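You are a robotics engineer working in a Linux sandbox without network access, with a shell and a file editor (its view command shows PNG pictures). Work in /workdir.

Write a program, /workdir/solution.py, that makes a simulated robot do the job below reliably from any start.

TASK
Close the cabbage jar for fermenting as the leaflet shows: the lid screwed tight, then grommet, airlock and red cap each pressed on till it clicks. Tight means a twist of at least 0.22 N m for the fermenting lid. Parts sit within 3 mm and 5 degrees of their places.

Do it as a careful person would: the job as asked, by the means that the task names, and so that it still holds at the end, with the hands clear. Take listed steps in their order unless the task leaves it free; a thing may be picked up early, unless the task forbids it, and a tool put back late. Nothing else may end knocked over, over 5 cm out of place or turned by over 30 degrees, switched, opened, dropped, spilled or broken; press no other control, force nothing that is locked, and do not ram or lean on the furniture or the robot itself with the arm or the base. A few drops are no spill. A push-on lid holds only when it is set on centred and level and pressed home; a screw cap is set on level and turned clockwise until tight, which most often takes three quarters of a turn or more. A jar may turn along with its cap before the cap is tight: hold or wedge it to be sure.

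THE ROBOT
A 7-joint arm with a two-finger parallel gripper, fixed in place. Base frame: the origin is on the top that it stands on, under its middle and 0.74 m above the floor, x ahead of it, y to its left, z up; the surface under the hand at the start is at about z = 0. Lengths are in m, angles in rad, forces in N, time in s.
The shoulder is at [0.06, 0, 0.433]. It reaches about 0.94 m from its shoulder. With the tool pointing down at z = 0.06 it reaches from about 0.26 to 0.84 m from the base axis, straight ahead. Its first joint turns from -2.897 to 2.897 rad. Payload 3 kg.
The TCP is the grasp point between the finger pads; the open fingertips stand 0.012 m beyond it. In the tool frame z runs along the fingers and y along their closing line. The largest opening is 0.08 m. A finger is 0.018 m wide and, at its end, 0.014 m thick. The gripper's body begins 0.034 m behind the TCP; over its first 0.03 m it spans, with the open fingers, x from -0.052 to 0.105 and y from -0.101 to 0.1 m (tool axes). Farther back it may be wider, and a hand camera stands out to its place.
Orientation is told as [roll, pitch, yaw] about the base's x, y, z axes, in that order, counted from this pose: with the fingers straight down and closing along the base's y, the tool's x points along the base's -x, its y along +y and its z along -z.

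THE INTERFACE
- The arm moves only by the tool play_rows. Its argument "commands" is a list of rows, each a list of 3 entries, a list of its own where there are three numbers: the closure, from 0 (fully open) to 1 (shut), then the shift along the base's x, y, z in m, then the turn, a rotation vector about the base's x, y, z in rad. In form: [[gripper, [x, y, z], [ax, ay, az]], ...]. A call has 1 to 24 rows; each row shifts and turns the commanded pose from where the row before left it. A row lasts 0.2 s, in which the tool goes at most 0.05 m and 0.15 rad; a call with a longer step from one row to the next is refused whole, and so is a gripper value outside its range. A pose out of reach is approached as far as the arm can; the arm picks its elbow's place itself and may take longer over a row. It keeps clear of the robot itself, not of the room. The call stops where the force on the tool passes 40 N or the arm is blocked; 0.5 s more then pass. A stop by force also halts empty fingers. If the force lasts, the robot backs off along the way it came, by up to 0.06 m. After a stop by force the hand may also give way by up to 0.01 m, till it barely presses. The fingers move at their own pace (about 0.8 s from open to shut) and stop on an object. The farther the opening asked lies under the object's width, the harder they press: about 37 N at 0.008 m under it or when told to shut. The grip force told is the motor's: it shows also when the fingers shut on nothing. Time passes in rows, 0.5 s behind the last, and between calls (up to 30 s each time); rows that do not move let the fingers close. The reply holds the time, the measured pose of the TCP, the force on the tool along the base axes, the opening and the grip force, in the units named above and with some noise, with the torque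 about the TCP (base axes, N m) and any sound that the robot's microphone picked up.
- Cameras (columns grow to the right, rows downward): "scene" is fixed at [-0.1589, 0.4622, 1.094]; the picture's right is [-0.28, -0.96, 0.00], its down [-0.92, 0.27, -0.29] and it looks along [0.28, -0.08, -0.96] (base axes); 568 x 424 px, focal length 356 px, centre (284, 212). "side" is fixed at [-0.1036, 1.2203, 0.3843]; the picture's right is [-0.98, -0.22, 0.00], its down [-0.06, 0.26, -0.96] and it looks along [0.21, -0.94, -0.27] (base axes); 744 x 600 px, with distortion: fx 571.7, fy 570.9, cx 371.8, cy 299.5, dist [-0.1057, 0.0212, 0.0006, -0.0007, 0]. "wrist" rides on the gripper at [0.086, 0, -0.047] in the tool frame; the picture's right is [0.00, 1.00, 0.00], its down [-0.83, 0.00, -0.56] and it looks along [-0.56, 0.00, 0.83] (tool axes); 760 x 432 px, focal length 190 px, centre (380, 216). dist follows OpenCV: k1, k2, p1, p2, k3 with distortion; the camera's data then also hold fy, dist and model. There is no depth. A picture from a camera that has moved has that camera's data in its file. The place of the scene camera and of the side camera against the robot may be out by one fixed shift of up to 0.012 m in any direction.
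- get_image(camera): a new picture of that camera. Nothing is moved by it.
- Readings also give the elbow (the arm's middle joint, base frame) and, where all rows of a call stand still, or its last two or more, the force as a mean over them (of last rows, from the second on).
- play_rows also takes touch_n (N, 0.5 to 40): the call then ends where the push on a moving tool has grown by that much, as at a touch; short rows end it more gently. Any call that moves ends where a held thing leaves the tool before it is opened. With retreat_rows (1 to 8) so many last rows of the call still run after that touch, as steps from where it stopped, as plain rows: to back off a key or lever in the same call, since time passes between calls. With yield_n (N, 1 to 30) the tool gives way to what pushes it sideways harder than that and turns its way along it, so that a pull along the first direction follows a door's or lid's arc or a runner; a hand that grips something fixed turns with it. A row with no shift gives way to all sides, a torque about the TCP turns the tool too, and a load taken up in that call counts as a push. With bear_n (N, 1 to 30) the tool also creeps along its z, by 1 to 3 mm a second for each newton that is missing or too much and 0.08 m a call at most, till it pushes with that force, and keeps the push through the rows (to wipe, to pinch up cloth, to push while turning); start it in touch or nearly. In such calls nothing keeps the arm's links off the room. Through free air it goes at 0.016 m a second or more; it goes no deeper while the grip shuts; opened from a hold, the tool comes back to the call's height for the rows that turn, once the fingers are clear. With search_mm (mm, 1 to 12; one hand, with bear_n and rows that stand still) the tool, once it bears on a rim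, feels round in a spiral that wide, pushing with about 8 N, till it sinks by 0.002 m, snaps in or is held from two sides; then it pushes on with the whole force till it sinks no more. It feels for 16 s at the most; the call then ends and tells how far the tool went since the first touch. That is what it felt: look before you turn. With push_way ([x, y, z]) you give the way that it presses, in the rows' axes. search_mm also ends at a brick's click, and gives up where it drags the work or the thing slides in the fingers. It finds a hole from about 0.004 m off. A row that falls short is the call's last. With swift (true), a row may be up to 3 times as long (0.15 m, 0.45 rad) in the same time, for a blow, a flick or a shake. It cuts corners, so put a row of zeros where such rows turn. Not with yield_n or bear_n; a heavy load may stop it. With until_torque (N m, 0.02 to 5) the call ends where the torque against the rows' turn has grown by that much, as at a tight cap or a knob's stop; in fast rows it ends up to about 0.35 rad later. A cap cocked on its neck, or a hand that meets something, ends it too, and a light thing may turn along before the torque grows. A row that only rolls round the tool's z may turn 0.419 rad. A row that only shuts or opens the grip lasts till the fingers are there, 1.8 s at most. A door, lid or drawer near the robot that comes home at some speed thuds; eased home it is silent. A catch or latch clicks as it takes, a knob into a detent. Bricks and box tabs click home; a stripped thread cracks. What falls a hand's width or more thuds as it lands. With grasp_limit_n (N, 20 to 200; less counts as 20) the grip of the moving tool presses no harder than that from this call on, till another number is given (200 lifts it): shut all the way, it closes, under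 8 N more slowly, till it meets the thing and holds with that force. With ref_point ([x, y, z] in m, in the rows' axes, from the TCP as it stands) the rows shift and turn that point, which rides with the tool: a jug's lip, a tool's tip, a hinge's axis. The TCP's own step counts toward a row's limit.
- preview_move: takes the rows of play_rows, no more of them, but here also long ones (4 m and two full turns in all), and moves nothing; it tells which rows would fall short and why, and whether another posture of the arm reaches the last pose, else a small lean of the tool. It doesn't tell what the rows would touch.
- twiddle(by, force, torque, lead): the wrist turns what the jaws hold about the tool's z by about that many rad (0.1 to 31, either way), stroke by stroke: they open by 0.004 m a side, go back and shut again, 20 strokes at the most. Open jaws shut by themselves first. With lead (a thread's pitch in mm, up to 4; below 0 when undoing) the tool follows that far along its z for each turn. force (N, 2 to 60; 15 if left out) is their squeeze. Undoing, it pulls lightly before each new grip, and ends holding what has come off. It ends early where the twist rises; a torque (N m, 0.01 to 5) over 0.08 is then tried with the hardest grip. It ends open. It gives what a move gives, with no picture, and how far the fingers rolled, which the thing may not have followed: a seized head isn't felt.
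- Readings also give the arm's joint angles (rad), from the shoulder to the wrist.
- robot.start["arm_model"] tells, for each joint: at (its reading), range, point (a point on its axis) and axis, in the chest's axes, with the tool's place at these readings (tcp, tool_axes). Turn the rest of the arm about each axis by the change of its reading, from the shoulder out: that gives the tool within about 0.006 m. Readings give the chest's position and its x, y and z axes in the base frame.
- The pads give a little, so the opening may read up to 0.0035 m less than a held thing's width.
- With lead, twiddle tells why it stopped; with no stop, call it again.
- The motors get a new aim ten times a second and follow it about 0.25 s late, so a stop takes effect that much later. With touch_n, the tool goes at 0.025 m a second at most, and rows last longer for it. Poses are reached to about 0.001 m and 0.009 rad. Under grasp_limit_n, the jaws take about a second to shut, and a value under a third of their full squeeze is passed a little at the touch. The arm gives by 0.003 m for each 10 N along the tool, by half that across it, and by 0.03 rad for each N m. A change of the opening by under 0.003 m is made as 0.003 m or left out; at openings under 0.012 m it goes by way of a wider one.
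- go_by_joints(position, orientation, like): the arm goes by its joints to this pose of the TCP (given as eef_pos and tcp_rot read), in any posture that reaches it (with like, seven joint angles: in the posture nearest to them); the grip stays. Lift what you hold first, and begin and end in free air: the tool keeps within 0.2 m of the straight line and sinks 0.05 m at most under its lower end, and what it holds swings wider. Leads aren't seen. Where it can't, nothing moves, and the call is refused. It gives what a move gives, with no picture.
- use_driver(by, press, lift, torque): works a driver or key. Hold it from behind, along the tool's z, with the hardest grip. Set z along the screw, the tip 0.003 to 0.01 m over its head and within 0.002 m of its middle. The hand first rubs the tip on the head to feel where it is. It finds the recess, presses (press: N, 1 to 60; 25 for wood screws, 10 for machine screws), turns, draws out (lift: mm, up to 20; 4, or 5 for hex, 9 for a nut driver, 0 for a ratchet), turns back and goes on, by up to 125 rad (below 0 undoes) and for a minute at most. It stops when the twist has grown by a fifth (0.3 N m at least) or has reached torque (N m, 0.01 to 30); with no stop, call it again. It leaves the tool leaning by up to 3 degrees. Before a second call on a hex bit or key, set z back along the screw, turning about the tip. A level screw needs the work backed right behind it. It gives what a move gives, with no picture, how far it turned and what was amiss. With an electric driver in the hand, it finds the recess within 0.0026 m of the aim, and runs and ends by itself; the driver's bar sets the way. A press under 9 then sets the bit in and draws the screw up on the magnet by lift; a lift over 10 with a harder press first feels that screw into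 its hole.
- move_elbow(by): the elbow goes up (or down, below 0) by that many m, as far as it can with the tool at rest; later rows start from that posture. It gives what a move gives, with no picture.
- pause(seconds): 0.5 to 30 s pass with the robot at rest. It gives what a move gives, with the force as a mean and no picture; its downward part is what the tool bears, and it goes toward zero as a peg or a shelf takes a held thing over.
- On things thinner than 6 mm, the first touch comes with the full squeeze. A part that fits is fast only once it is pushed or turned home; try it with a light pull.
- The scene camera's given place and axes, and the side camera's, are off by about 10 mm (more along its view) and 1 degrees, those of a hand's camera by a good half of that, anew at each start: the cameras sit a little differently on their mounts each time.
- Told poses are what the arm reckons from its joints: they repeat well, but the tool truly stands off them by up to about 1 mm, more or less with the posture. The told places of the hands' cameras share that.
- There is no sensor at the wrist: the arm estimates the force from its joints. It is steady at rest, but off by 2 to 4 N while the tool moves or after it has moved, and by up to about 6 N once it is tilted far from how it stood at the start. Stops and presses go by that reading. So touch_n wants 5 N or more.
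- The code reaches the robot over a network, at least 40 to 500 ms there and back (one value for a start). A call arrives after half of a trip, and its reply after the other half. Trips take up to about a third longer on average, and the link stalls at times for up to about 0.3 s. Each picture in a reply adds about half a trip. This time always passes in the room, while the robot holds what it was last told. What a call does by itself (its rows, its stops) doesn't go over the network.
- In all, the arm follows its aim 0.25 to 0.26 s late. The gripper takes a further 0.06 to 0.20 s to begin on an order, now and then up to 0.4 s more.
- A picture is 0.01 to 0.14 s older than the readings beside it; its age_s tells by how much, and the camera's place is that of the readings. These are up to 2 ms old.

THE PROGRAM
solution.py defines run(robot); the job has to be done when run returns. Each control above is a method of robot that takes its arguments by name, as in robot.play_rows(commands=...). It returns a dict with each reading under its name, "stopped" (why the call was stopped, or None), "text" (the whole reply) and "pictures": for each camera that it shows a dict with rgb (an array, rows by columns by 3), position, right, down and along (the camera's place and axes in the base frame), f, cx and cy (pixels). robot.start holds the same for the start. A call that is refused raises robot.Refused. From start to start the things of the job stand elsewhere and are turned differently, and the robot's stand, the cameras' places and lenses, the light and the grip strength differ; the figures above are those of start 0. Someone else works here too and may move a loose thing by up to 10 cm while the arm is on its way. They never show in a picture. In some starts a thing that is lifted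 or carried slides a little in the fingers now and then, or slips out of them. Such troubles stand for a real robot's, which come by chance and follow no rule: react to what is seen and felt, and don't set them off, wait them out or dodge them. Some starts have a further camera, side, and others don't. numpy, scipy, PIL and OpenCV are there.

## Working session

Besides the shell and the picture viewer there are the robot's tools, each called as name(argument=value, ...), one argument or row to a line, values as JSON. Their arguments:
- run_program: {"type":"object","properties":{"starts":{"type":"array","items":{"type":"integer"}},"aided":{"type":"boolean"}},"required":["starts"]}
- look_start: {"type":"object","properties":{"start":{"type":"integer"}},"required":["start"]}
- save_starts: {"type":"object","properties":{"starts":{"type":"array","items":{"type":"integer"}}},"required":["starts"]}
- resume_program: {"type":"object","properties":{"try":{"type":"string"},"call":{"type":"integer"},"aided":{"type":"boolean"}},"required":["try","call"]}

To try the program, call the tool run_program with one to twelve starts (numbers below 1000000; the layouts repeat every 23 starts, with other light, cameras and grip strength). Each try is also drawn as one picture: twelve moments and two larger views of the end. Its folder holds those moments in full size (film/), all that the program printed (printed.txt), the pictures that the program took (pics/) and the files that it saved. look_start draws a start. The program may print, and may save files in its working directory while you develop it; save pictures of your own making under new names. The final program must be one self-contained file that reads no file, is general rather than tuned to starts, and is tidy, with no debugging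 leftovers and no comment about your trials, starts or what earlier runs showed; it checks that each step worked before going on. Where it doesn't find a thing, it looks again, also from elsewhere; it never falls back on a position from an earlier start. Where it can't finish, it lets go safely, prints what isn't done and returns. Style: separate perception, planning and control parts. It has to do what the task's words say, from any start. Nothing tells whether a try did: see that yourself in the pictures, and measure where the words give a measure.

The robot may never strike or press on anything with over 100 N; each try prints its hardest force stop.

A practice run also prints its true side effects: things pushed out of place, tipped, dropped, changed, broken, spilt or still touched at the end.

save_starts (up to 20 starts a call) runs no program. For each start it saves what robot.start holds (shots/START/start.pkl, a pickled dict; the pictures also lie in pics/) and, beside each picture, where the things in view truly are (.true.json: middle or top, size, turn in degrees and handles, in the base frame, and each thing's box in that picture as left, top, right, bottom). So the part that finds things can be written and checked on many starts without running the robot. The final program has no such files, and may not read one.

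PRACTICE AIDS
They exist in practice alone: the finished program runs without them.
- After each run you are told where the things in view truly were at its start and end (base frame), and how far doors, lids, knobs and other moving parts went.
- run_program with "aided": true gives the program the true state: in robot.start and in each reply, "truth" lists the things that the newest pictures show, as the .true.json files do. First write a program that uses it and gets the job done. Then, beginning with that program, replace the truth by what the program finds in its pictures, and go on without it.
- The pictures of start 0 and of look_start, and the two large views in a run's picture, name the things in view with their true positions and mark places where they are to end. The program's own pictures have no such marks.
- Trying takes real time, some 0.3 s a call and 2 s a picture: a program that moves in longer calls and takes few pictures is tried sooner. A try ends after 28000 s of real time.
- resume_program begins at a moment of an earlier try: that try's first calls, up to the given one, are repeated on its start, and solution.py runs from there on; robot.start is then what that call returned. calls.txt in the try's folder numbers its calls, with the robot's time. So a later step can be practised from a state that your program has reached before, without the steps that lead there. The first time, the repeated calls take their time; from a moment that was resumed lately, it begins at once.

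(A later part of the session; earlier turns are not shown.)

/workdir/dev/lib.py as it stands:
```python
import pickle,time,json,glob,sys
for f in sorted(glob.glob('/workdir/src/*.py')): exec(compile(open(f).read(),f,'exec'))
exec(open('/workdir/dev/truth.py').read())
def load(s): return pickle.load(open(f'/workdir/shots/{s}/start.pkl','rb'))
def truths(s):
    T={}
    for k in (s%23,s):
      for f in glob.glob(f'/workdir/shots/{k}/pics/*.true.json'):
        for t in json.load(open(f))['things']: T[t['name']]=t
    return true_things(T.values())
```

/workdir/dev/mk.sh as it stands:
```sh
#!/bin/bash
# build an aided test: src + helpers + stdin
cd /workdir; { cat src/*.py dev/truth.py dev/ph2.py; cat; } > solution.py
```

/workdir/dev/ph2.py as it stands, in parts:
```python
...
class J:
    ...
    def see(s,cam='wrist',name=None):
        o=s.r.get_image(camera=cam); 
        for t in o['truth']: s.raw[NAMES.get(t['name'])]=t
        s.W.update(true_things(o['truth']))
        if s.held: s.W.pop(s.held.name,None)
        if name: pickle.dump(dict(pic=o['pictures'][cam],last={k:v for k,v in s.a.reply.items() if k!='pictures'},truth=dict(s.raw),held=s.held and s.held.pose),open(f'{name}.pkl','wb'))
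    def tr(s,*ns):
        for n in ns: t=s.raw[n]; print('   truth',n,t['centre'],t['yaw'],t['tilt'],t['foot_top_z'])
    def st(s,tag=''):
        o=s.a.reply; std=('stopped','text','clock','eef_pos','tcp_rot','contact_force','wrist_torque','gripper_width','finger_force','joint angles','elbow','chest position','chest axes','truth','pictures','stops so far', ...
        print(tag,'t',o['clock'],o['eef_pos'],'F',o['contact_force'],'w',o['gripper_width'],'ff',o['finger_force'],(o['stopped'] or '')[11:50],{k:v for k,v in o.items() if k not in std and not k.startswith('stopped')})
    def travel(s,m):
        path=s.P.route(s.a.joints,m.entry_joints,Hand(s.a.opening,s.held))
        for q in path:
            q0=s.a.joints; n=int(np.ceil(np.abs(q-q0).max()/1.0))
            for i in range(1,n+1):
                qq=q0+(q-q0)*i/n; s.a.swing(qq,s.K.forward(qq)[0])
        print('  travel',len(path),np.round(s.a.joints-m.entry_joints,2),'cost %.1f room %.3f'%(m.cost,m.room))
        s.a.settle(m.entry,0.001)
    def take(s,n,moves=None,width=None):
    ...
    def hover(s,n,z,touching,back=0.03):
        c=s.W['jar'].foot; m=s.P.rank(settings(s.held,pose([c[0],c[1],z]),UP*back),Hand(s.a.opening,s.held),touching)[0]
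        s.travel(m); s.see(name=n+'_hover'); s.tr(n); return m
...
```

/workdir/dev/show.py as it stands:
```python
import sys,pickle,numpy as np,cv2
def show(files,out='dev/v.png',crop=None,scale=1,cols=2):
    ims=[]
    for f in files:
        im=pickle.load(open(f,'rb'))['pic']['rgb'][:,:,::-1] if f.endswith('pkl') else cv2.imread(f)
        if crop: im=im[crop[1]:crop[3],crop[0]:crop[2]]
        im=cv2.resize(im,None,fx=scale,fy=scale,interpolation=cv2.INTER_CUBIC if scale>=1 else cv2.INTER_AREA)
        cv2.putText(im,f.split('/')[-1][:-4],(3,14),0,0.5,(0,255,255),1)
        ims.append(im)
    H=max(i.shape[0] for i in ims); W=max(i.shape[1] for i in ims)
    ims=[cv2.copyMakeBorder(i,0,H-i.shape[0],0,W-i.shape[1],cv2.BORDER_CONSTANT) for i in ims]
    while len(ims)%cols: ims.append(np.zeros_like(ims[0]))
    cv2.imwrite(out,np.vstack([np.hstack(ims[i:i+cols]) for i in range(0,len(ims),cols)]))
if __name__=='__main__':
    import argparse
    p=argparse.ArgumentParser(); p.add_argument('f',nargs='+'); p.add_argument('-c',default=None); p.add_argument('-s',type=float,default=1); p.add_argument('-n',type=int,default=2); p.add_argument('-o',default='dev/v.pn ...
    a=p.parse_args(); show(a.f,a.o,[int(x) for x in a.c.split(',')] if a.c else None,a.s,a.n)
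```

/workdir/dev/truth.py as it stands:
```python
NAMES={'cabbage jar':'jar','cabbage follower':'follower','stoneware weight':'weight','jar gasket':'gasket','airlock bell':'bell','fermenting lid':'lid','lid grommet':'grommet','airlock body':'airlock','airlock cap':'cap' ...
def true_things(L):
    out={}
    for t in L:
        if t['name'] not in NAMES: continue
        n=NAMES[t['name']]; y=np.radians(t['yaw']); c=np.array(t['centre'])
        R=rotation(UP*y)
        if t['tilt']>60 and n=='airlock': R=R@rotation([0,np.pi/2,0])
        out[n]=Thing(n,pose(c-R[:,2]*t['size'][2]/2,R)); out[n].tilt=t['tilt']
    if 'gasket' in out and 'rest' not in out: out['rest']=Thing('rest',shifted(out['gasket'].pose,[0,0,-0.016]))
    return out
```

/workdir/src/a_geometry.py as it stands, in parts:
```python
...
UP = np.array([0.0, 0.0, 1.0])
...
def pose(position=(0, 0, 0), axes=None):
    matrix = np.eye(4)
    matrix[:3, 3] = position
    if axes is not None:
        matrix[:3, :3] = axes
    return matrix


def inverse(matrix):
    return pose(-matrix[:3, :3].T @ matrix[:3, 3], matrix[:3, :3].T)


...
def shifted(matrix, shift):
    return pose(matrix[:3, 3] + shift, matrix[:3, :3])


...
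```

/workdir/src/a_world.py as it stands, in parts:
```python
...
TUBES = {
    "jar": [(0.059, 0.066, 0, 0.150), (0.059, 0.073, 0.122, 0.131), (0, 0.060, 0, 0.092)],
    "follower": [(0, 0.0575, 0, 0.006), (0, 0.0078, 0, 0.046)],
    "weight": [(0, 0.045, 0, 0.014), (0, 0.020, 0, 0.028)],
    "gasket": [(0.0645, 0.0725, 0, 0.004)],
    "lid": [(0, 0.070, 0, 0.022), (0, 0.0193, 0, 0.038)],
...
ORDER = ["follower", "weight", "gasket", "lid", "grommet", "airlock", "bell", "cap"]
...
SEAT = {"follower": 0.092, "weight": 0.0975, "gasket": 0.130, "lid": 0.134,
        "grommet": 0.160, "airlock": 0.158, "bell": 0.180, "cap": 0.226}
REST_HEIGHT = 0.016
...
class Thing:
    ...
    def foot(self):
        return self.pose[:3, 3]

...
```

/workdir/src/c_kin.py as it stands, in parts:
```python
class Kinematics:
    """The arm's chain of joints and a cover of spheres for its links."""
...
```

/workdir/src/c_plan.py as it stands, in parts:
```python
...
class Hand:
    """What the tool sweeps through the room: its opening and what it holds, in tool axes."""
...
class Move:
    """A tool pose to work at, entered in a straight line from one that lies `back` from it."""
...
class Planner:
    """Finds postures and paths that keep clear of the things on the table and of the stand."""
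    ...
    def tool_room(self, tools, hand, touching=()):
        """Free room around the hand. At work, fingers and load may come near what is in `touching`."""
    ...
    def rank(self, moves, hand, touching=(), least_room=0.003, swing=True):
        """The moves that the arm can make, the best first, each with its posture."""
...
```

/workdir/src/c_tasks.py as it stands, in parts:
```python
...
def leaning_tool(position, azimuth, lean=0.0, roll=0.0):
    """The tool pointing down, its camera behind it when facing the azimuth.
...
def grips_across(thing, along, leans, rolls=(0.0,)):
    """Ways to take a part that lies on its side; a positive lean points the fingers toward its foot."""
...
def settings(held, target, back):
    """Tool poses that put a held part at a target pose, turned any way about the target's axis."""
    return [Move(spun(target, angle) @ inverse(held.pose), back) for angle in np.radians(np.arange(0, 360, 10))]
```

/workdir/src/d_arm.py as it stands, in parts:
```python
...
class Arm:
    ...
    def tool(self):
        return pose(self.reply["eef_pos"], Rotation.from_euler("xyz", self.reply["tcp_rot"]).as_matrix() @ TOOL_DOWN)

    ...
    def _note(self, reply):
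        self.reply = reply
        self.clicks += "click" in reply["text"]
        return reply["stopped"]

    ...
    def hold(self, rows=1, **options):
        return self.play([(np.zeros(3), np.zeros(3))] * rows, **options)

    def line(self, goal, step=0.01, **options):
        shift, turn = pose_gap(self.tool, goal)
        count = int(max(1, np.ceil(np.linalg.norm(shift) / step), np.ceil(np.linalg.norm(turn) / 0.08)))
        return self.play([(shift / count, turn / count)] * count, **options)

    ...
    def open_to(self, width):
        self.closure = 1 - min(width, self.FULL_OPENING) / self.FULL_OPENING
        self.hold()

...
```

```bash
cd /workdir; tail -1 runs/016_start13/calls.txt; sed -i 's/"grommet": 0.160, "airlock": 0.158, "bell": 0.180, "cap": 0.226/"grommet": 0.162, "airlock": 0.160, "bell": 0.182, "cap": 0.228/' src/a_world.py; sed -i 's/self.clicks += "click" in reply\["text"\]/self.clicks += any(sound in str(reply.get("heard", "")) for sound in ("snap", "click"))/' src/d_arm.py; dev/mk.sh <<'E'
def run(robot):
    j=J(robot); a=j.a; j.see(); j.see('scene')
    j.take('airlock',moves=lambda t: grips_across(t,0.058,[np.radians(45)]),width=0.033)
    m=j.hover('airlock',0.18,('lid','grommet','jar'),0.012)
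    j.see('scene',name='sc')
E
```

```text
178 245.4 s get_image
```

resume_program(
  try="runs/016_start13",
  call=178,
  aided=true,
)

```text
start 13: the program crashed; ended at 248 s after 4 calls; force stops 0; side effects: none; picture: runs/017_start13/film.png
truly, at the start (base frame, m): cabbage jar middle [0.509, -0.013, 0.075], turned 128.0 degrees; cabbage follower middle [0.369, 0.239, 0.023], turned -166.0 degrees; stoneware weight middle [0.585, 0.309, 0.014], turned -52.0 degrees; jar gasket middle [0.736, 0.075, 0.018], turned -111.0 degrees; airlock bell middle [0.378, -0.046, 0.018], turned -130.0 degrees; fermenting lid middle [0.375, -0.219, 0.019], turned -135.0 degrees; lid grommet middle [0.217, -0.312, 0.009], turned -16.0 degrees; airlock body middle [0.241, -0.048, 0.018], turned 49.0 degrees; airlock cap middle [0.23, -0.228, 0.006], turned -44.0 degrees
truly, at the end (base frame, m): cabbage jar middle [0.51, -0.013, 0.075], turned 128.0 degrees; cabbage follower middle [0.509, -0.013, 0.115], turned -74.0 degrees; stoneware weight middle [0.51, -0.014, 0.111], turned -110.0 degrees; jar gasket middle [0.509, -0.014, 0.132], turned -21.0 degrees; airlock bell middle [0.378, -0.046, 0.018], turned -130.0 degrees; fermenting lid middle [0.51, -0.013, 0.153], turned 136.0 degrees; lid grommet middle [0.51, -0.013, 0.171], turned 140.0 degrees; airlock body middle [0.241, -0.048, 0.018], turned 49.0 degrees; airlock cap middle [0.23, -0.228, 0.006], turned -44.0 degrees; gasket rest middle [0.736, 0.075, 0.008], turned -111.0 degrees; airlock block middle [0.247, -0.12, 0.012], turned -135.0 degrees; sauerkraut leaflet middle [0.487, -0.396, 0.133], turned -129.0 degrees
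Traceback (most recent call last):
  File "solution.py", line 687, in run
    j.take('airlock',moves=lambda t: grips_across(t,0.058,[np.radians(45)]),width=0.033)
    ~~~~~~^^^^^^^^^^^^^^^^^^^^^^^^^^^^^^^^^^^^^^^^^^^^^^^^^^^^^^^^^^^^^^^^^^^^^^^^^^^^^^
  File "solution.py", line 673, in take
    t=s.W[n]; m=s.P.rank(moves(t) if moves else grips_from_above(t,[0],b),hand,(n,))[0]
                ~~~~~~~~~~~~~~~~~~~~~~~~~~~~~~~~~~~~~~~~~~~~~~~~~~~~~~~~~~~~~~~~~~~~^^^
IndexError: list index out of range
```

```bash
cd /workdir; sed -i 's/grips_across(t,0.058,\[np.radians(45)\])/grips_across(t,0.058,[np.radians(45)],np.radians([-20,-10,0,10,20]))/' solution.py
```

```text
(no output)
```

resume_program(
  try="runs/016_start13",
  call=178,
  aided=true,
)

```text
start 13: the program crashed; ended at 248 s after 4 calls; force stops 0; side effects: none; picture: runs/018_start13/film.png
truly, at the start (base frame, m): cabbage jar middle [0.509, -0.013, 0.075], turned 128.0 degrees; cabbage follower middle [0.369, 0.239, 0.023], turned -166.0 degrees; stoneware weight middle [0.585, 0.309, 0.014], turned -52.0 degrees; jar gasket middle [0.736, 0.075, 0.018], turned -111.0 degrees; airlock bell middle [0.378, -0.046, 0.018], turned -130.0 degrees; fermenting lid middle [0.375, -0.219, 0.019], turned -135.0 degrees; lid grommet middle [0.217, -0.312, 0.009], turned -16.0 degrees; airlock body middle [0.241, -0.048, 0.018], turned 49.0 degrees; airlock cap middle [0.23, -0.228, 0.006], turned -44.0 degrees
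truly, at the end (base frame, m): cabbage jar middle [0.51, -0.013, 0.075], turned 128.0 degrees; cabbage follower middle [0.509, -0.013, 0.115], turned -74.0 degrees; stoneware weight middle [0.51, -0.014, 0.111], turned -110.0 degrees; jar gasket middle [0.509, -0.014, 0.132], turned -21.0 degrees; airlock bell middle [0.378, -0.046, 0.018], turned -130.0 degrees; fermenting lid middle [0.51, -0.013, 0.153], turned 136.0 degrees; lid grommet middle [0.51, -0.013, 0.171], turned 140.0 degrees; airlock body middle [0.241, -0.048, 0.018], turned 49.0 degrees; airlock cap middle [0.23, -0.228, 0.006], turned -44.0 degrees; gasket rest middle [0.736, 0.075, 0.008], turned -111.0 degrees; airlock block middle [0.247, -0.12, 0.012], turned -135.0 degrees; sauerkraut leaflet middle [0.487, -0.396, 0.133], turned -129.0 degrees
Traceback (most recent call last):
  File "solution.py", line 687, in run
    j.take('airlock',moves=lambda t: grips_across(t,0.058,[np.radians(45)],np.radians([-20,-10,0,10,20])),width=0.033)
    ~~~~~~^^^^^^^^^^^^^^^^^^^^^^^^^^^^^^^^^^^^^^^^^^^^^^^^^^^^^^^^^^^^^^^^^^^^^^^^^^^^^^^^^^^^^^^^^^^^^^^^^^^^^^^^^^^^
  File "solution.py", line 673, in take
    t=s.W[n]; m=s.P.rank(moves(t) if moves else grips_from_above(t,[0],b),hand,(n,))[0]
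                ~~~~~~~~~~~~~~~~~~~~~~~~~~~~~~~~~~~~~~~~~~~~~~~~~~~~~~~~~~~~~~~~~~~~^^^
IndexError: list index out of range
```

```bash
cd /workdir/dev; cat > t1.py <<'E'
from lib import *
s=13
K=Kinematics(load(s)); W=truths(s); P=Planner(K,W); J=W['jar'].foot
for n in ORDER[:5]: W[n]=Thing(n,pose(J+UP*SEAT[n]))
print({k:np.round(v.middle,3) for k,v in W.items()})
t=W['airlock']; hand=Hand(0.056)
ms=grips_across(t,0.058,[np.radians(45)],np.radians([-20,-10,0,10,20]))
print([ (round(m.cost,2),round(m.room,4),np.round(m.joints,2)) for m in P.rank(ms,hand,('airlock',))])
print(P.tool_room([m.tool for m in ms],hand,('airlock',)))
E
python3 t1.py; cat ../shots/13/pics/000_scene.true.json | head -c 2500
```

```text
{'jar': array([ 0.509, -0.013,  0.075]), 'follower': array([ 0.509, -0.013,  0.115]), 'weight': array([ 0.509, -0.013,  0.112]), 'gasket': array([ 0.509, -0.013,  0.132]), 'bell': array([ 0.378, -0.046,  0.018]), 'lid': array([ 0.509, -0.013,  0.153]), 'grommet': array([ 0.509, -0.013,  0.171]), 'airlock': array([ 0.241, -0.048,  0.018]), 'cap': array([ 0.23 , -0.228,  0.006]), 'rest': array([0.736, 0.075, 0.   ])}
[(np.float64(0.82), np.float64(0.0096), array([ 0.46,  0.74, -0.27,  2.69, -0.63,  0.46,  0.01]))]
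[-0.07718099 -0.07718099 -0.03955912 -0.02680397 -0.04012311  0.00962963
 -0.03955912 -0.02680397 -0.07718099 -0.07718099]
{"time_s": 0.0, "things": [{"name": "cabbage jar", "centre": [0.509, -0.013, 0.075], "size": [0.144, 0.144, 0.15], "yaw": 128.0, "tilt": 0, "foot_top_z": [0.0, 0.15], "box": [252, 225, 320, 297]}, {"name": "cabbage follower", "centre": [0.369, 0.239, 0.023], "size": [0.115, 0.115, 0.046], "yaw": -166.0, "tilt": 0, "foot_top_z": [0.0, 0.046], "box": [357, 191, 403, 224]}, {"name": "stoneware weight", "centre": [0.585, 0.309, 0.014], "size": [0.09, 0.09, 0.028], "yaw": -52.0, "tilt": 0, "foot_top_z": [0.0, 0.028], "box": [407, 264, 447, 303]}, {"name": "jar gasket", "centre": [0.736, 0.075, 0.018], "size": [0.145, 0.145, 0.004], "yaw": -111.0, "tilt": 0, "foot_top_z": [0.016, 0.02], "box": [306, 330, 372, 399]}, {"name": "airlock bell", "centre": [0.378, -0.046, 0.018], "size": [0.021, 0.021, 0.036], "yaw": -130.0, "tilt": 0, "foot_top_z": [0.0, 0.036], "box": [262, 210, 271, 223]}, {"name": "fermenting lid", "centre": [0.375, -0.219, 0.019], "size": [0.14, 0.14, 0.038], "yaw": -135.0, "tilt": 0, "foot_top_z": [0.0, 0.038], "box": [167, 197, 225, 254]}, {"name": "lid grommet", "centre": [0.217, -0.312, 0.009], "size": [0.025, 0.025, 0.018], "yaw": -16.0, "tilt": 0, "foot_top_z": [0.0, 0.018], "box": [151, 165, 161, 175]}, {"name": "airlock body", "centre": [0.241, -0.048, 0.018], "size": [0.036, 0.036, 0.078], "yaw": 49.0, "tilt": 90, "foot_top_z": [0.0, 0.036], "box": [247, 156, 272, 178]}, {"name": "airlock cap", "centre": [0.23, -0.228, 0.006], "size": [0.042, 0.042, 0.012], "yaw": -44.0, "tilt": 0, "foot_top_z": [0.0, 0.012], "box": [181, 164, 198, 180]}]}
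```

```bash
cd /workdir/dev; cat > t1.py <<'E'
from lib import *
for s in range(23):
    W=truths(s); print(s,[k for k in ('block','leaflet') if k in W], [ (f.split('_')[-1][:5],len(json.load(open(f))['things'])) for f in sorted(glob.glob(f'/workdir/shots/{s}/pics/*.true.json'))])
E
python3 t1.py; python3 - <<'E'
import pickle
d=pickle.load(open('/workdir/runs/014_start13/follower_pre.pkl','rb')); print(d['truth'].keys())
d=pickle.load(open('/workdir/runs/014_start13/grommet_pre.pkl','rb')); print(d['truth'].keys())
E
```

```text
0 ['block', 'leaflet'] [('scene', 11), ('side.', 11), ('wrist', 11)]
1 ['block', 'leaflet'] [('scene', 11), ('side.', 11), ('wrist', 11)]
2 ['block'] [('scene', 11), ('side.', 11), ('wrist', 11)]
3 ['block', 'leaflet'] [('scene', 11), ('side.', 11), ('wrist', 11)]
4 ['block', 'leaflet'] [('scene', 11), ('side.', 11), ('wrist', 11)]
5 ['leaflet'] [('scene', 10), ('side.', 10), ('wrist', 10)]
6 ['block'] [('scene', 10), ('side.', 10), ('wrist', 10)]
7 [] [('scene', 10), ('side.', 10), ('wrist', 10)]
8 [] [('scene', 10), ('side.', 10), ('wrist', 10)]
9 ['block'] [('scene', 11), ('side.', 11), ('wrist', 11)]
10 ['block'] [('scene', 10), ('side.', 10), ('wrist', 10)]
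11 ['block'] [('scene', 10), ('side.', 10), ('wrist', 10)]
12 ['block'] [('scene', 10), ('side.', 10), ('wrist', 10)]
13 [] [('scene', 9), ('side.', 9), ('wrist', 9)]
14 [] [('scene', 10), ('side.', 10), ('wrist', 10)]
15 ['block'] [('scene', 10), ('side.', 10), ('wrist', 10)]
16 ['block'] [('scene', 10), ('side.', 10), ('wrist', 10)]
17 ['block'] [('scene', 10), ('side.', 10), ('wrist', 10)]
18 ['block', 'leaflet'] [('scene', 11), ('side.', 11), ('wrist', 11)]
19 [] [('scene', 10), ('side.', 10), ('wrist', 10)]
20 ['block', 'leaflet'] [('scene', 11), ('side.', 11), ('wrist', 11)]
21 ['block'] [('scene', 10), ('side.', 10), ('wrist', 10)]
22 ['block'] [('scene', 10), ('side.', 10), ('wrist', 10)]
dict_keys(['jar', 'follower', 'weight', 'gasket', 'bell', 'lid', 'grommet', 'airlock', 'cap', 'block', 'rest'])
dict_keys(['jar', 'follower', 'weight', 'gasket', 'bell', 'lid', 'grommet', 'airlock', 'cap', 'block', 'rest', 'leaflet', None])
```

```bash
cd /workdir; dev/mk.sh <<'E'
def run(robot):
    j=J(robot); a=j.a; j.see(); j.see('scene'); t=j.W['airlock']; n='airlock'
    best=None
    for lean in (45,40,35,30,25,20,15,0):
      for along in (0.05,0.058,0.066):
        r=j.P.rank(grips_across(t,along,[np.radians(lean)],np.radians([-20,-10,0,10,20])),Hand(0.056),(n,))
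        if r:
            held=Thing(n,inverse(r[0].tool)@t.pose); del j.W[n]
            p=j.P.rank(settings(held,pose(j.W['jar'].foot+UP*SEAT[n]),UP*0.035),Hand(0.036,held),('grommet','lid','jar')); j.W[n]=t
            print(lean,along,r[0].cost,p and p[0].cost)
            if p and (best is None or r[0].cost+p[0].cost<best[0]): best=(r[0].cost+p[0].cost,lean,along)
    print(best)
    j.take('airlock',moves=lambda t: grips_across(t,best[2],[np.radians(best[1])],np.radians([-20,-10,0,10,20])),width=0.033)
    m=j.hover('airlock',0.18,('lid','grommet','jar'),0.012)
    j.see('scene',name='sc')
E
```

```text
(no output)
```

resume_program(
  try="runs/016_start13",
  call=178,
  aided=true,
)

```text
start 13: the program ran to its end; ended at 275 s after 22 calls; force stops 0; side effects: kraut lock is still touched; picture: runs/019_start13/film.png
truly, at the start (base frame, m): cabbage jar middle [0.509, -0.013, 0.075], turned 128.0 degrees; cabbage follower middle [0.369, 0.239, 0.023], turned -166.0 degrees; stoneware weight middle [0.585, 0.309, 0.014], turned -52.0 degrees; jar gasket middle [0.736, 0.075, 0.018], turned -111.0 degrees; airlock bell middle [0.378, -0.046, 0.018], turned -130.0 degrees; fermenting lid middle [0.375, -0.219, 0.019], turned -135.0 degrees; lid grommet middle [0.217, -0.312, 0.009], turned -16.0 degrees; airlock body middle [0.241, -0.048, 0.018], turned 49.0 degrees; airlock cap middle [0.23, -0.228, 0.006], turned -44.0 degrees
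truly, at the end (base frame, m): cabbage jar middle [0.51, -0.013, 0.075], turned 128.0 degrees; cabbage follower middle [0.509, -0.013, 0.115], turned -74.0 degrees; stoneware weight middle [0.51, -0.014, 0.111], turned -110.0 degrees; jar gasket middle [0.509, -0.014, 0.132], turned -21.0 degrees; airlock bell middle [0.378, -0.046, 0.018], turned -130.0 degrees; fermenting lid middle [0.51, -0.013, 0.153], turned 136.0 degrees; lid grommet middle [0.51, -0.013, 0.171], turned 140.0 degrees; airlock body middle [0.51, -0.014, 0.232], turned 0.0 degrees; airlock cap middle [0.23, -0.228, 0.006], turned -44.0 degrees; gasket rest middle [0.736, 0.075, 0.008], turned -111.0 degrees; airlock block middle [0.247, -0.12, 0.012], turned -135.0 degrees; sauerkraut leaflet middle [0.487, -0.396, 0.133], turned -129.0 degrees
45 0.066 1.9434597169772265 0.002616377926868187
40 0.066 1.797759073842973 0.0027461482369522928
35 0.066 1.7265975018832747 0.0028785140082195474
30 0.066 1.6289441845456254 0.3838725285602083
25 0.066 1.4754241445245133 2.041080342938363
20 0.066 1.2594858109043956 []
15 0.066 1.0617427116574685 []
0 0.066 0.7730886268900992 []
(np.float64(1.7294760158914941), 35, 0.066)
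  travel 2 [-0.01 -0.    0.   -0.   -0.01  0.01  0.01] cost 1.7 room 0.005
airlock down t 259.3 [0.2598, -0.0269, 0.018] F [0.3, 2.8, 1.9] w 0.0562 ff 0.1  {}
shut t 262.1 [0.2584, -0.0277, 0.018] F [0.3, 0.6, 0.5] w 0.0355 ff 20.8  {'mean force': [0.3, 1.08, 0.62]}
   truth airlock [0.241, -0.048, 0.043] -58.0 90 [0.025, 0.061]
   expect [ 0.2408 -0.0482  0.0427]
  travel 2 [ 0.    0.   -0.01 -0.    0.    0.    0.  ] cost 0.0 room 0.035
   truth airlock [0.51, -0.014, 0.231] 0.0 0 [0.192, 0.271]
```

```bash
cd /workdir; tail -1 runs/019_start13/calls.txt; dev/mk.sh <<'E'
def run(robot):
    j=J(robot); a=j.a; a.closure=1-0.033/0.08; j.see(); j.see('scene'); j.st('start'); j.tr('airlock'); c=j.W['jar'].foot
    for k in range(10):
        r=a.line(shifted(a.tool,-UP*0.005),step=0.001,touch_n=7); j.st('down'); j.see(name=f'a{k}'); j.tr('airlock')
        if r: break
    a.open_to(0.056); a.line(shifted(a.tool,-a.tool[:3,2]*0.04)); j.see(name='arel'); j.tr('airlock')
    a.open_to(0.022)
    top=j.raw['airlock']['foot_top_z'][1]
    ms=[Move(leaning_tool([c[0],c[1],top+0.012],az),UP*0.02) for az in np.radians(np.arange(-90,91,10))]
    m=j.P.rank(ms,Hand(0.022),('airlock',))[0]; j.travel(m); j.see(name='aabove')
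    r=a.line(shifted(a.tool,-UP*0.03),step=0.001,touch_n=6); j.st('touch'); j.see(name='atouch'); j.tr('airlock')
    for f in (10,15,20,25,30):
        a.hold(8,bear_n=f); j.st(f'bear{f}'); j.see(name=f'ab{f}'); j.tr('airlock')
        if a.clicks: break
    a.line(shifted(a.tool,UP*0.04)); j.see(name='adone'); j.tr('airlock','grommet','lid','jar'); j.see('scene')
    j.take('bell',width=0.019)
    m=j.hover('bell',0.242,('airlock',),0.012)
E
```

```text
200 274.8 s get_image
```

resume_program(
  try="runs/019_start13",
  call=200,
  aided=true,
)

```text
start 13: the program ran to its end; ended at 343 s after 57 calls; force stops 0; side effects: kraut bell is still touched; picture: runs/020_start13/film.png
truly, at the start (base frame, m): cabbage jar middle [0.509, -0.013, 0.075], turned 128.0 degrees; cabbage follower middle [0.369, 0.239, 0.023], turned -166.0 degrees; stoneware weight middle [0.585, 0.309, 0.014], turned -52.0 degrees; jar gasket middle [0.736, 0.075, 0.018], turned -111.0 degrees; airlock bell middle [0.378, -0.046, 0.018], turned -130.0 degrees; fermenting lid middle [0.375, -0.219, 0.019], turned -135.0 degrees; lid grommet middle [0.217, -0.312, 0.009], turned -16.0 degrees; airlock body middle [0.241, -0.048, 0.018], turned 49.0 degrees; airlock cap middle [0.23, -0.228, 0.006], turned -44.0 degrees
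truly, at the end (base frame, m): cabbage jar middle [0.51, -0.013, 0.075], turned 128.0 degrees; cabbage follower middle [0.509, -0.013, 0.115], turned -74.0 degrees; stoneware weight middle [0.51, -0.014, 0.111], turned -110.0 degrees; jar gasket middle [0.509, -0.014, 0.132], turned -21.0 degrees; airlock bell middle [0.51, -0.013, 0.272], turned -110.0 degrees; fermenting lid middle [0.51, -0.013, 0.153], turned 136.0 degrees; lid grommet middle [0.51, -0.013, 0.171], turned 140.0 degrees; airlock body middle [0.51, -0.013, 0.201], turned 0.0 degrees; airlock cap middle [0.23, -0.228, 0.006], turned -44.0 degrees; gasket rest middle [0.736, 0.075, 0.008], turned -111.0 degrees; airlock block middle [0.247, -0.12, 0.012], turned -135.0 degrees; sauerkraut leaflet middle [0.487, -0.396, 0.133], turned -129.0 degrees

   truth airlock [0.51, -0.014, 0.227] 0.0 0 [0.188, 0.266]
down t 280.0 [0.5099, -0.0135, 0.2479] F [3.9, 2.5, 3.4] w 0.0355 ff 20.2  {}
   truth airlock [0.51, -0.014, 0.221] 0.0 0 [0.182, 0.261]
down t 282.2 [0.5102, -0.0136, 0.2434] F [4.6, 2.3, 2.5] w 0.0355 ff 20.8  {}
   truth airlock [0.51, -0.014, 0.217] 0.0 0 [0.178, 0.256]
down t 284.5 [0.5099, -0.0132, 0.2382] F [3.7, 3.5, 4.4] w 0.0355 ff 20.8  {}
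   truth airlock [0.51, -0.014, 0.212] 0.0 0 [0.173, 0.251]
down t 286.7 [0.51, -0.0132, 0.2339] F [3.6, 1.9, 3.2] w 0.0355 ff 20.4  {}
   truth airlock [0.51, -0.013, 0.207] 0.0 0 [0.168, 0.247]
down t 288.9 [0.51, -0.013, 0.2288] F [4.1, 1.9, 2.2] w 0.0355 ff 20.3  {}
   truth airlock [0.51, -0.013, 0.202] 0.0 0 [0.163, 0.242]
down t 290.9 [0.51, -0.0129, 0.2286] F [4.6, 1.9, 3.4] w 0.0355 ff 20.8 row 5: the force on the tool changed by {}
   truth airlock [0.51, -0.013, 0.202] 0.0 0 [0.163, 0.241]
   truth airlock [0.51, -0.013, 0.202] 0.0 0 [0.163, 0.241]
  travel 3 [ 0.04  0.   -0.04 -0.   -0.01  0.    0.  ] cost 0.0 room 0.046
touch t 307.6 [0.51, -0.0128, 0.2539] F [0.8, 0.3, 2.1] w 0.0224 ff 0.6 row 23: the force on the tool changed b {}
   truth airlock [0.51, -0.013, 0.202] 0.0 0 [0.163, 0.241]
bear10 t 310.2 [0.5103, -0.0126, 0.2537] F [0.3, 0.4, 8.7] w 0.0228 ff 0.8  {'mean force': [-0.62, 0.49, 9.27]}
   truth airlock [0.51, -0.013, 0.202] 0.0 0 [0.163, 0.241]
bear15 t 312.9 [0.5108, -0.0128, 0.2535] F [-1.5, 0.8, 14.4] w 0.023 ff 1.8  {'mean force': [-1.56, 0.91, 14.19]}
   truth airlock [0.51, -0.013, 0.202] 0.0 0 [0.163, 0.241]
bear20 t 315.5 [0.5108, -0.0127, 0.2524] F [-6.8, 1.9, 19.9] w 0.023 ff 1.8  {'mean force': [-5.86, 1.68, 19.19], 'heard': 'snap'}
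   truth airlock [0.51, -0.013, 0.201] 0.0 0 [0.162, 0.24]
   truth airlock [0.51, -0.013, 0.201] 0.0 0 [0.162, 0.24]
   truth grommet [0.51, -0.013, 0.171] 140.0 0 [0.162, 0.18]
   truth lid [0.51, -0.013, 0.153] 136.0 0 [0.134, 0.172]
   truth jar [0.51, -0.013, 0.075] 128.0 0 [0.0, 0.15]
  travel 3 [ 0.02 -0.   -0.03 -0.   -0.07  0.01  0.06] cost 0.9 room 0.009
bell down t 328.2 [0.3783, -0.0462, 0.0384] F [0.0, 1.6, 2.4] w 0.0395 ff 0.1  {}
shut t 333.5 [0.3786, -0.0465, 0.0387] F [-0.9, 1.3, 0.4] w 0.0194 ff 35.0  {'mean force': [-0.3, 1.55, -0.08]}
   truth bell [0.377, -0.047, 0.043] -130.0 0 [0.025, 0.061]
   expect [ 0.3779 -0.0463  0.0429]
  travel 4 [ 0.19 -0.   -0.19 -0.   -0.01  0.01  0.01] cost 0.0 room 0.075
   truth bell [0.51, -0.013, 0.272] -110.0 0 [0.254, 0.29]
```

```bash
cd /workdir; tail -1 runs/020_start13/calls.txt; dev/mk.sh <<'E'
def run(robot):
    j=J(robot); a=j.a; a.closure=1-0.019/0.08; j.see(); j.see('scene'); j.st('start'); j.tr('bell'); c=j.W['jar'].foot
    for k in range(10):
        r=a.line(shifted(a.tool,-UP*0.007),step=0.001,touch_n=6); j.st('down'); j.see(name=f'b{k}'); j.tr('bell')
        if r: break
    a.line(shifted(a.tool,UP*0.001)); a.open_to(0.03); j.st('open'); a.line(shifted(a.tool,UP*0.02)); j.see(name='brel'); j.tr('bell','airlock')
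    j.see('scene')
    j.take('cap',width=0.039)
    m=j.hover('cap',0.242,('airlock',),0.012)
    for k in range(10):
        r=a.line(shifted(a.tool,-UP*0.005),step=0.001,touch_n=6); j.st('down'); j.see(name=f'c{k}'); j.tr('cap')
        if r: break
    a.open_to(0.056); a.line(shifted(a.tool,UP*0.025)); j.see(name='crel'); j.tr('cap'); a.open_to(0.014)
    r=a.line(shifted(a.tool,-UP*0.03),step=0.001,touch_n=6); j.st('touch'); j.see(name='ctouch'); j.tr('cap')
    for f in (10,15,20,25,30):
        a.hold(8,bear_n=f); j.st(f'bear{f}'); j.see(name=f'cb{f}'); j.tr('cap')
        if a.clicks: break
    a.line(shifted(a.tool,UP*0.04)); j.see(name='cdone'); j.tr('cap','bell','airlock','grommet','lid','jar')
E
```

```text
257 343.3 s get_image
```

resume_program(
  try="runs/020_start13",
  call=257,
  aided=true,
)

```text
start 13: the program ran to its end; ended at 419 s after 61 calls; force stops 0; side effects: none; picture: runs/021_start13/film.png
truly, at the start (base frame, m): cabbage jar middle [0.509, -0.013, 0.075], turned 128.0 degrees; cabbage follower middle [0.369, 0.239, 0.023], turned -166.0 degrees; stoneware weight middle [0.585, 0.309, 0.014], turned -52.0 degrees; jar gasket middle [0.736, 0.075, 0.018], turned -111.0 degrees; airlock bell middle [0.378, -0.046, 0.018], turned -130.0 degrees; fermenting lid middle [0.375, -0.219, 0.019], turned -135.0 degrees; lid grommet middle [0.217, -0.312, 0.009], turned -16.0 degrees; airlock body middle [0.241, -0.048, 0.018], turned 49.0 degrees; airlock cap middle [0.23, -0.228, 0.006], turned -44.0 degrees
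truly, at the end (base frame, m): cabbage jar middle [0.51, -0.013, 0.075], turned 128.0 degrees; cabbage follower middle [0.509, -0.013, 0.115], turned -74.0 degrees; stoneware weight middle [0.51, -0.014, 0.111], turned -110.0 degrees; jar gasket middle [0.509, -0.014, 0.132], turned -21.0 degrees; airlock bell middle [0.51, -0.013, 0.208], turned -110.0 degrees; fermenting lid middle [0.51, -0.013, 0.153], turned 136.0 degrees; lid grommet middle [0.51, -0.013, 0.171], turned 140.0 degrees; airlock body middle [0.51, -0.013, 0.201], turned 0.0 degrees; airlock cap middle [0.51, -0.013, 0.237], turned -67.0 degrees; gasket rest middle [0.736, 0.075, 0.008], turned -111.0 degrees; airlock block middle [0.247, -0.12, 0.012], turned -135.0 degrees; sauerkraut leaflet middle [0.487, -0.396, 0.133], turned -129.0 degrees
-0.0131, 0.2567] F [-0.2, 2.9, 1.5] w 0.0194 ff 34.8  {}
   truth bell [0.51, -0.013, 0.236] -110.0 0 [0.218, 0.254]
down t 360.1 [0.5113, -0.013, 0.2525] F [0.9, 2.6, 1.6] w 0.0194 ff 34.7 row 8: the force on the tool changed by {}
   truth bell [0.51, -0.013, 0.232] -110.0 0 [0.214, 0.25]
open t 362.5 [0.5111, -0.0129, 0.2533] F [0.7, 0.6, 0.1] w 0.0302 ff 0.0  {'mean force': [0.65, 0.6, 0.08]}
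   truth bell [0.51, -0.013, 0.208] -110.0 0 [0.19, 0.226]
   truth airlock [0.51, -0.013, 0.201] 0.0 0 [0.162, 0.24]
  travel 2 [-0.01 -0.    0.    0.   -0.01 -0.01  0.  ] cost 0.3 room 0.024
cap down t 377.9 [0.2303, -0.2279, 0.0153] F [1.0, 0.6, -0.2] w 0.0602 ff 0.0  {}
shut t 382.5 [0.2303, -0.2286, 0.0149] F [-1.7, 0.7, -0.8] w 0.0409 ff 20.1  {'mean force': [-1.01, 0.49, -1.13]}
   truth cap [0.23, -0.228, 0.031] -44.0 0 [0.025, 0.037]
   expect [ 0.2299 -0.2277  0.0312]
  travel 2 [-0.08 -0.    0.08  0.    0.   -0.01 -0.  ] cost 0.0 room 0.037
   truth cap [0.51, -0.013, 0.26] -66.0 0 [0.253, 0.266]
down t 396.0 [0.51, -0.0139, 0.2643] F [0.8, 2.3, -0.1] w 0.0405 ff 19.3  {}
   truth cap [0.51, -0.014, 0.255] -66.0 0 [0.249, 0.261]
down t 398.2 [0.5103, -0.014, 0.2597] F [0.8, 3.0, 0.6] w 0.0405 ff 19.2  {}
   truth cap [0.51, -0.014, 0.25] -66.0 0 [0.244, 0.256]
down t 400.4 [0.51, -0.0144, 0.2544] F [0.6, -0.2, -0.3] w 0.0405 ff 19.4  {}
   truth cap [0.51, -0.014, 0.245] -66.0 0 [0.239, 0.251]
down t 402.6 [0.51, -0.014, 0.2499] F [-0.8, 1.5, -0.2] w 0.0405 ff 19.2  {}
   truth cap [0.51, -0.014, 0.24] -66.0 0 [0.234, 0.246]
down t 404.9 [0.5103, -0.0139, 0.248] F [-0.9, 1.2, 2.0] w 0.0405 ff 19.0 row 6: the force on the tool changed by {}
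   truth cap [0.51, -0.014, 0.239] -66.0 0 [0.232, 0.245]
   truth cap [0.509, -0.013, 0.239] -66.0 0 [0.233, 0.245]
touch t 414.1 [0.5103, -0.0138, 0.257] F [1.8, 3.3, 1.2] w 0.0139 ff 0.5 row 19: the force on the tool changed b {}
   truth cap [0.51, -0.013, 0.239] -67.0 0 [0.232, 0.245]
bear10 t 416.7 [0.5107, -0.0139, 0.2556] F [-0.5, 1.2, 9.8] w 0.0141 ff 0.6  {'mean force': [-0.68, 1.46, 8.73], 'heard': 'snap'}
   truth cap [0.51, -0.013, 0.237] -67.0 0 [0.231, 0.243]
   truth cap [0.51, -0.013, 0.237] -67.0 0 [0.231, 0.243]
   truth bell [0.51, -0.013, 0.208] -110.0 0 [0.19, 0.226]
   truth airlock [0.51, -0.013, 0.201] 0.0 0 [0.162, 0.24]
   truth grommet [0.51, -0.013, 0.171] 140.0 0 [0.162, 0.18]
   truth lid [0.51, -0.013, 0.153] 136.0 0 [0.134, 0.172]
   truth jar [0.51, -0.013, 0.075] 128.0 0 [0.0, 0.15]
```

```bash
cd /workdir; python3 dev/show.py runs/020_start13/{a0,a6,arel,aabove}.pkl runs/021_start13/{b0,brel,cap_hover,crel,cdone}.pkl runs/019_start13/{airlock_pre,airlock_held,airlock_hover}.pkl -c 230,100,530,400 -s 1.3 -n 4
```

```text
(no output)
```

View /workdir/dev/v.png

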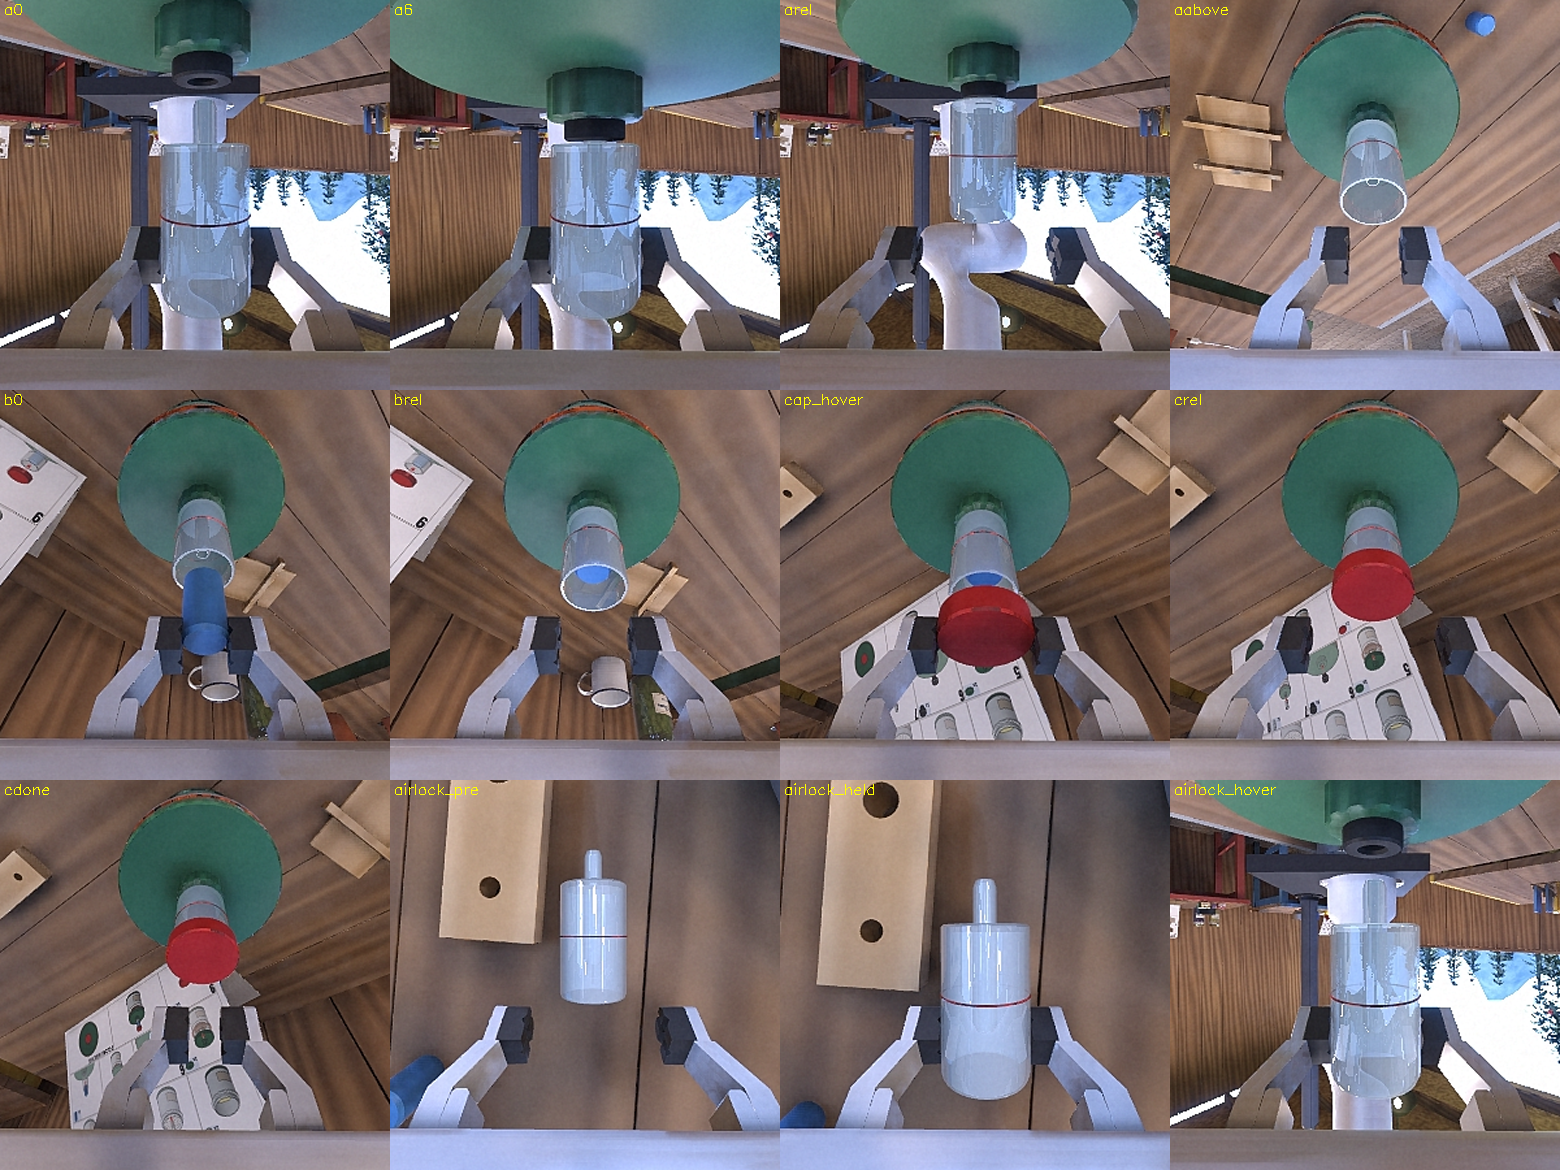

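```bash
cd /workdir; sed -i 's/"grommet": 0.162, "airlock": 0.160, "bell": 0.182, "cap": 0.228/"grommet": 0.162, "airlock": 0.162, "bell": 0.190, "cap": 0.231/' src/a_world.py; cd dev; cat > t1.py <<'E'
from lib import *
for s in range(23):
    S=load(s); W=truths(s); b=[np.degrees(np.arctan2(t.foot[1],t.foot[0])) for n,t in W.items() if n in TUBES]
    w=S['pictures']['wrist']; sc=S['pictures']['scene']; p=np.array(sc['position']); al=np.array(sc['along']); hit=p-al*p[2]/al[2]
    L=W.get('leaflet'); wall=None
    if L is not None: wall=round(L.foot@L.pose[:3,1]+0.18,2), round(np.degrees(np.arctan2(L.pose[1,1],L.pose[0,1])))
    J=W['jar'].foot
    print(s,'bear %4.0f..%4.0f'%(min(b),max(b)),'jar r %.2f b %4.0f'%(np.hypot(*J[:2]),np.degrees(np.arctan2(J[1],J[0]))),'start',np.round(S['eef_pos'],2),'hit b %4.0f'%np.degrees(np.arctan2(hit[1],hit[0])),'wall',wall,'f %.0f'%w['f'],w['rgb'].shape[:2],[k for k in w if k not in('rgb','position','right','down','along','f','cx','cy')],list(S['pictures']))
E
python3 t1.py; cd ..; python3 dev/show.py shots/{1,2,3,4,5,6,7,8,9,10,11,12}/pics/000_wrist.png -s 0.55 -n 3
```

```text
0 bear  -11..  91 jar r 0.50 b   53 start [0.48 0.12 0.34] hit b   66 wall (np.float64(0.77), 3) f 190 (432, 760) ['age_s'] ['scene', 'wrist', 'side']
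1 bear  -34..  36 jar r 0.46 b   33 start [ 0.53 -0.05  0.38] hit b   26 wall (np.float64(0.78), -47) f 190 (432, 760) ['age_s'] ['scene', 'wrist', 'side']
2 bear  -34..  29 jar r 0.43 b  -12 start [ 0.42 -0.05  0.36] hit b  -28 wall None f 190 (432, 760) ['age_s'] ['scene', 'wrist', 'side']
3 bear  -18..  41 jar r 0.69 b   10 start [0.54 0.07 0.29] hit b   19 wall (np.float64(0.71), -48) f 190 (432, 760) ['age_s'] ['scene', 'wrist', 'side']
4 bear  -55..  57 jar r 0.45 b   19 start [ 0.4  -0.23  0.38] hit b   10 wall (np.float64(0.82), 1) f 190 (432, 760) ['age_s'] ['scene', 'wrist', 'side']
5 bear  -21..  36 jar r 0.64 b   15 start [ 0.44 -0.19  0.39] hit b   27 wall (np.float64(0.72), -55) f 190 (432, 760) ['age_s'] ['scene', 'wrist', 'side']
6 bear   11..  77 jar r 0.69 b   52 start [0.05 0.49 0.3 ] hit b   56 wall None f 190 (432, 760) ['age_s'] ['scene', 'wrist', 'side']
7 bear  -25..  86 jar r 0.45 b   19 start [0.41 0.32 0.35] hit b   -5 wall None f 190 (432, 760) ['age_s'] ['scene', 'wrist', 'side']
8 bear  -44..  70 jar r 0.38 b   34 start [0.23 0.43 0.33] hit b   38 wall None f 190 (432, 760) ['age_s'] ['scene', 'wrist', 'side']
9 bear  -86..  -2 jar r 0.47 b  -18 start [ 0.51 -0.18  0.29] hit b  -20 wall None f 190 (432, 760) ['age_s'] ['scene', 'wrist', 'side']
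10 bear  -50..  39 jar r 0.43 b  -19 start [ 0.5  -0.1   0.31] hit b  -15 wall None f 190 (432, 760) ['age_s'] ['scene', 'wrist', 'side']
11 bear  -28..  31 jar r 0.74 b    4 start [0.52 0.05 0.38] hit b   16 wall None f 190 (432, 760) ['age_s'] ['scene', 'wrist', 'side']
12 bear  -28..  39 jar r 0.70 b   10 start [0.52 0.22 0.36] hit b   23 wall None f 190 (432, 760) ['age_s'] ['scene', 'wrist', 'side']
13 bear  -55..  33 jar r 0.51 b   -1 start [0.48 0.06 0.39] hit b    2 wall None f 190 (432, 760) ['age_s'] ['scene', 'wrist', 'side']
14 bear  -54..  30 jar r 0.53 b   -4 start [0.54 0.06 0.38] hit b    7 wall None f 190 (432, 760) ['age_s'] ['scene', 'wrist', 'side']
15 bear  -22..  31 jar r 0.47 b   30 start [0.36 0.32 0.33] hit b   13 wall None f 190 (432, 760) ['age_s'] ['scene', 'wrist', 'side']
16 bear  -75..  45 jar r 0.39 b  -30 start [ 0.11 -0.46  0.38] hit b  -39 wall None f 190 (432, 760) ['age_s'] ['scene', 'wrist', 'side']
17 bear  -78..  16 jar r 0.56 b  -40 start [ 0.   -0.56  0.34] hit b  -61 wall None f 190 (432, 760) ['age_s'] ['scene', 'wrist', 'side']
18 bear  -83..  33 jar r 0.36 b  -14 start [ 0.38 -0.3   0.28] hit b   -0 wall (np.float64(0.81), -40) f 190 (432, 760) ['age_s'] ['scene', 'wrist', 'side']
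19 bear  -15..  70 jar r 0.44 b   45 start [0.21 0.5  0.3 ] hit b   39 wall None f 190 (432, 760) ['age_s'] ['scene', 'wrist', 'side']
20 bear  -47..  65 jar r 0.39 b   13 start [ 0.36 -0.35  0.33] hit b   13 wall (np.float64(0.79), 2) f 190 (432, 760) ['age_s'] ['scene', 'wrist', 'side']
21 bear    2..  82 jar r 0.44 b   74 start [0.22 0.43 0.29] hit b   65 wall None f 190 (432, 760) ['age_s'] ['scene', 'wrist', 'side']
22 bear   -6..  81 jar r 0.52 b   52 start [-0.06  0.41  0.34] hit b   63 wall None f 190 (432, 760) ['age_s'] ['scene', 'wrist', 'side']
```

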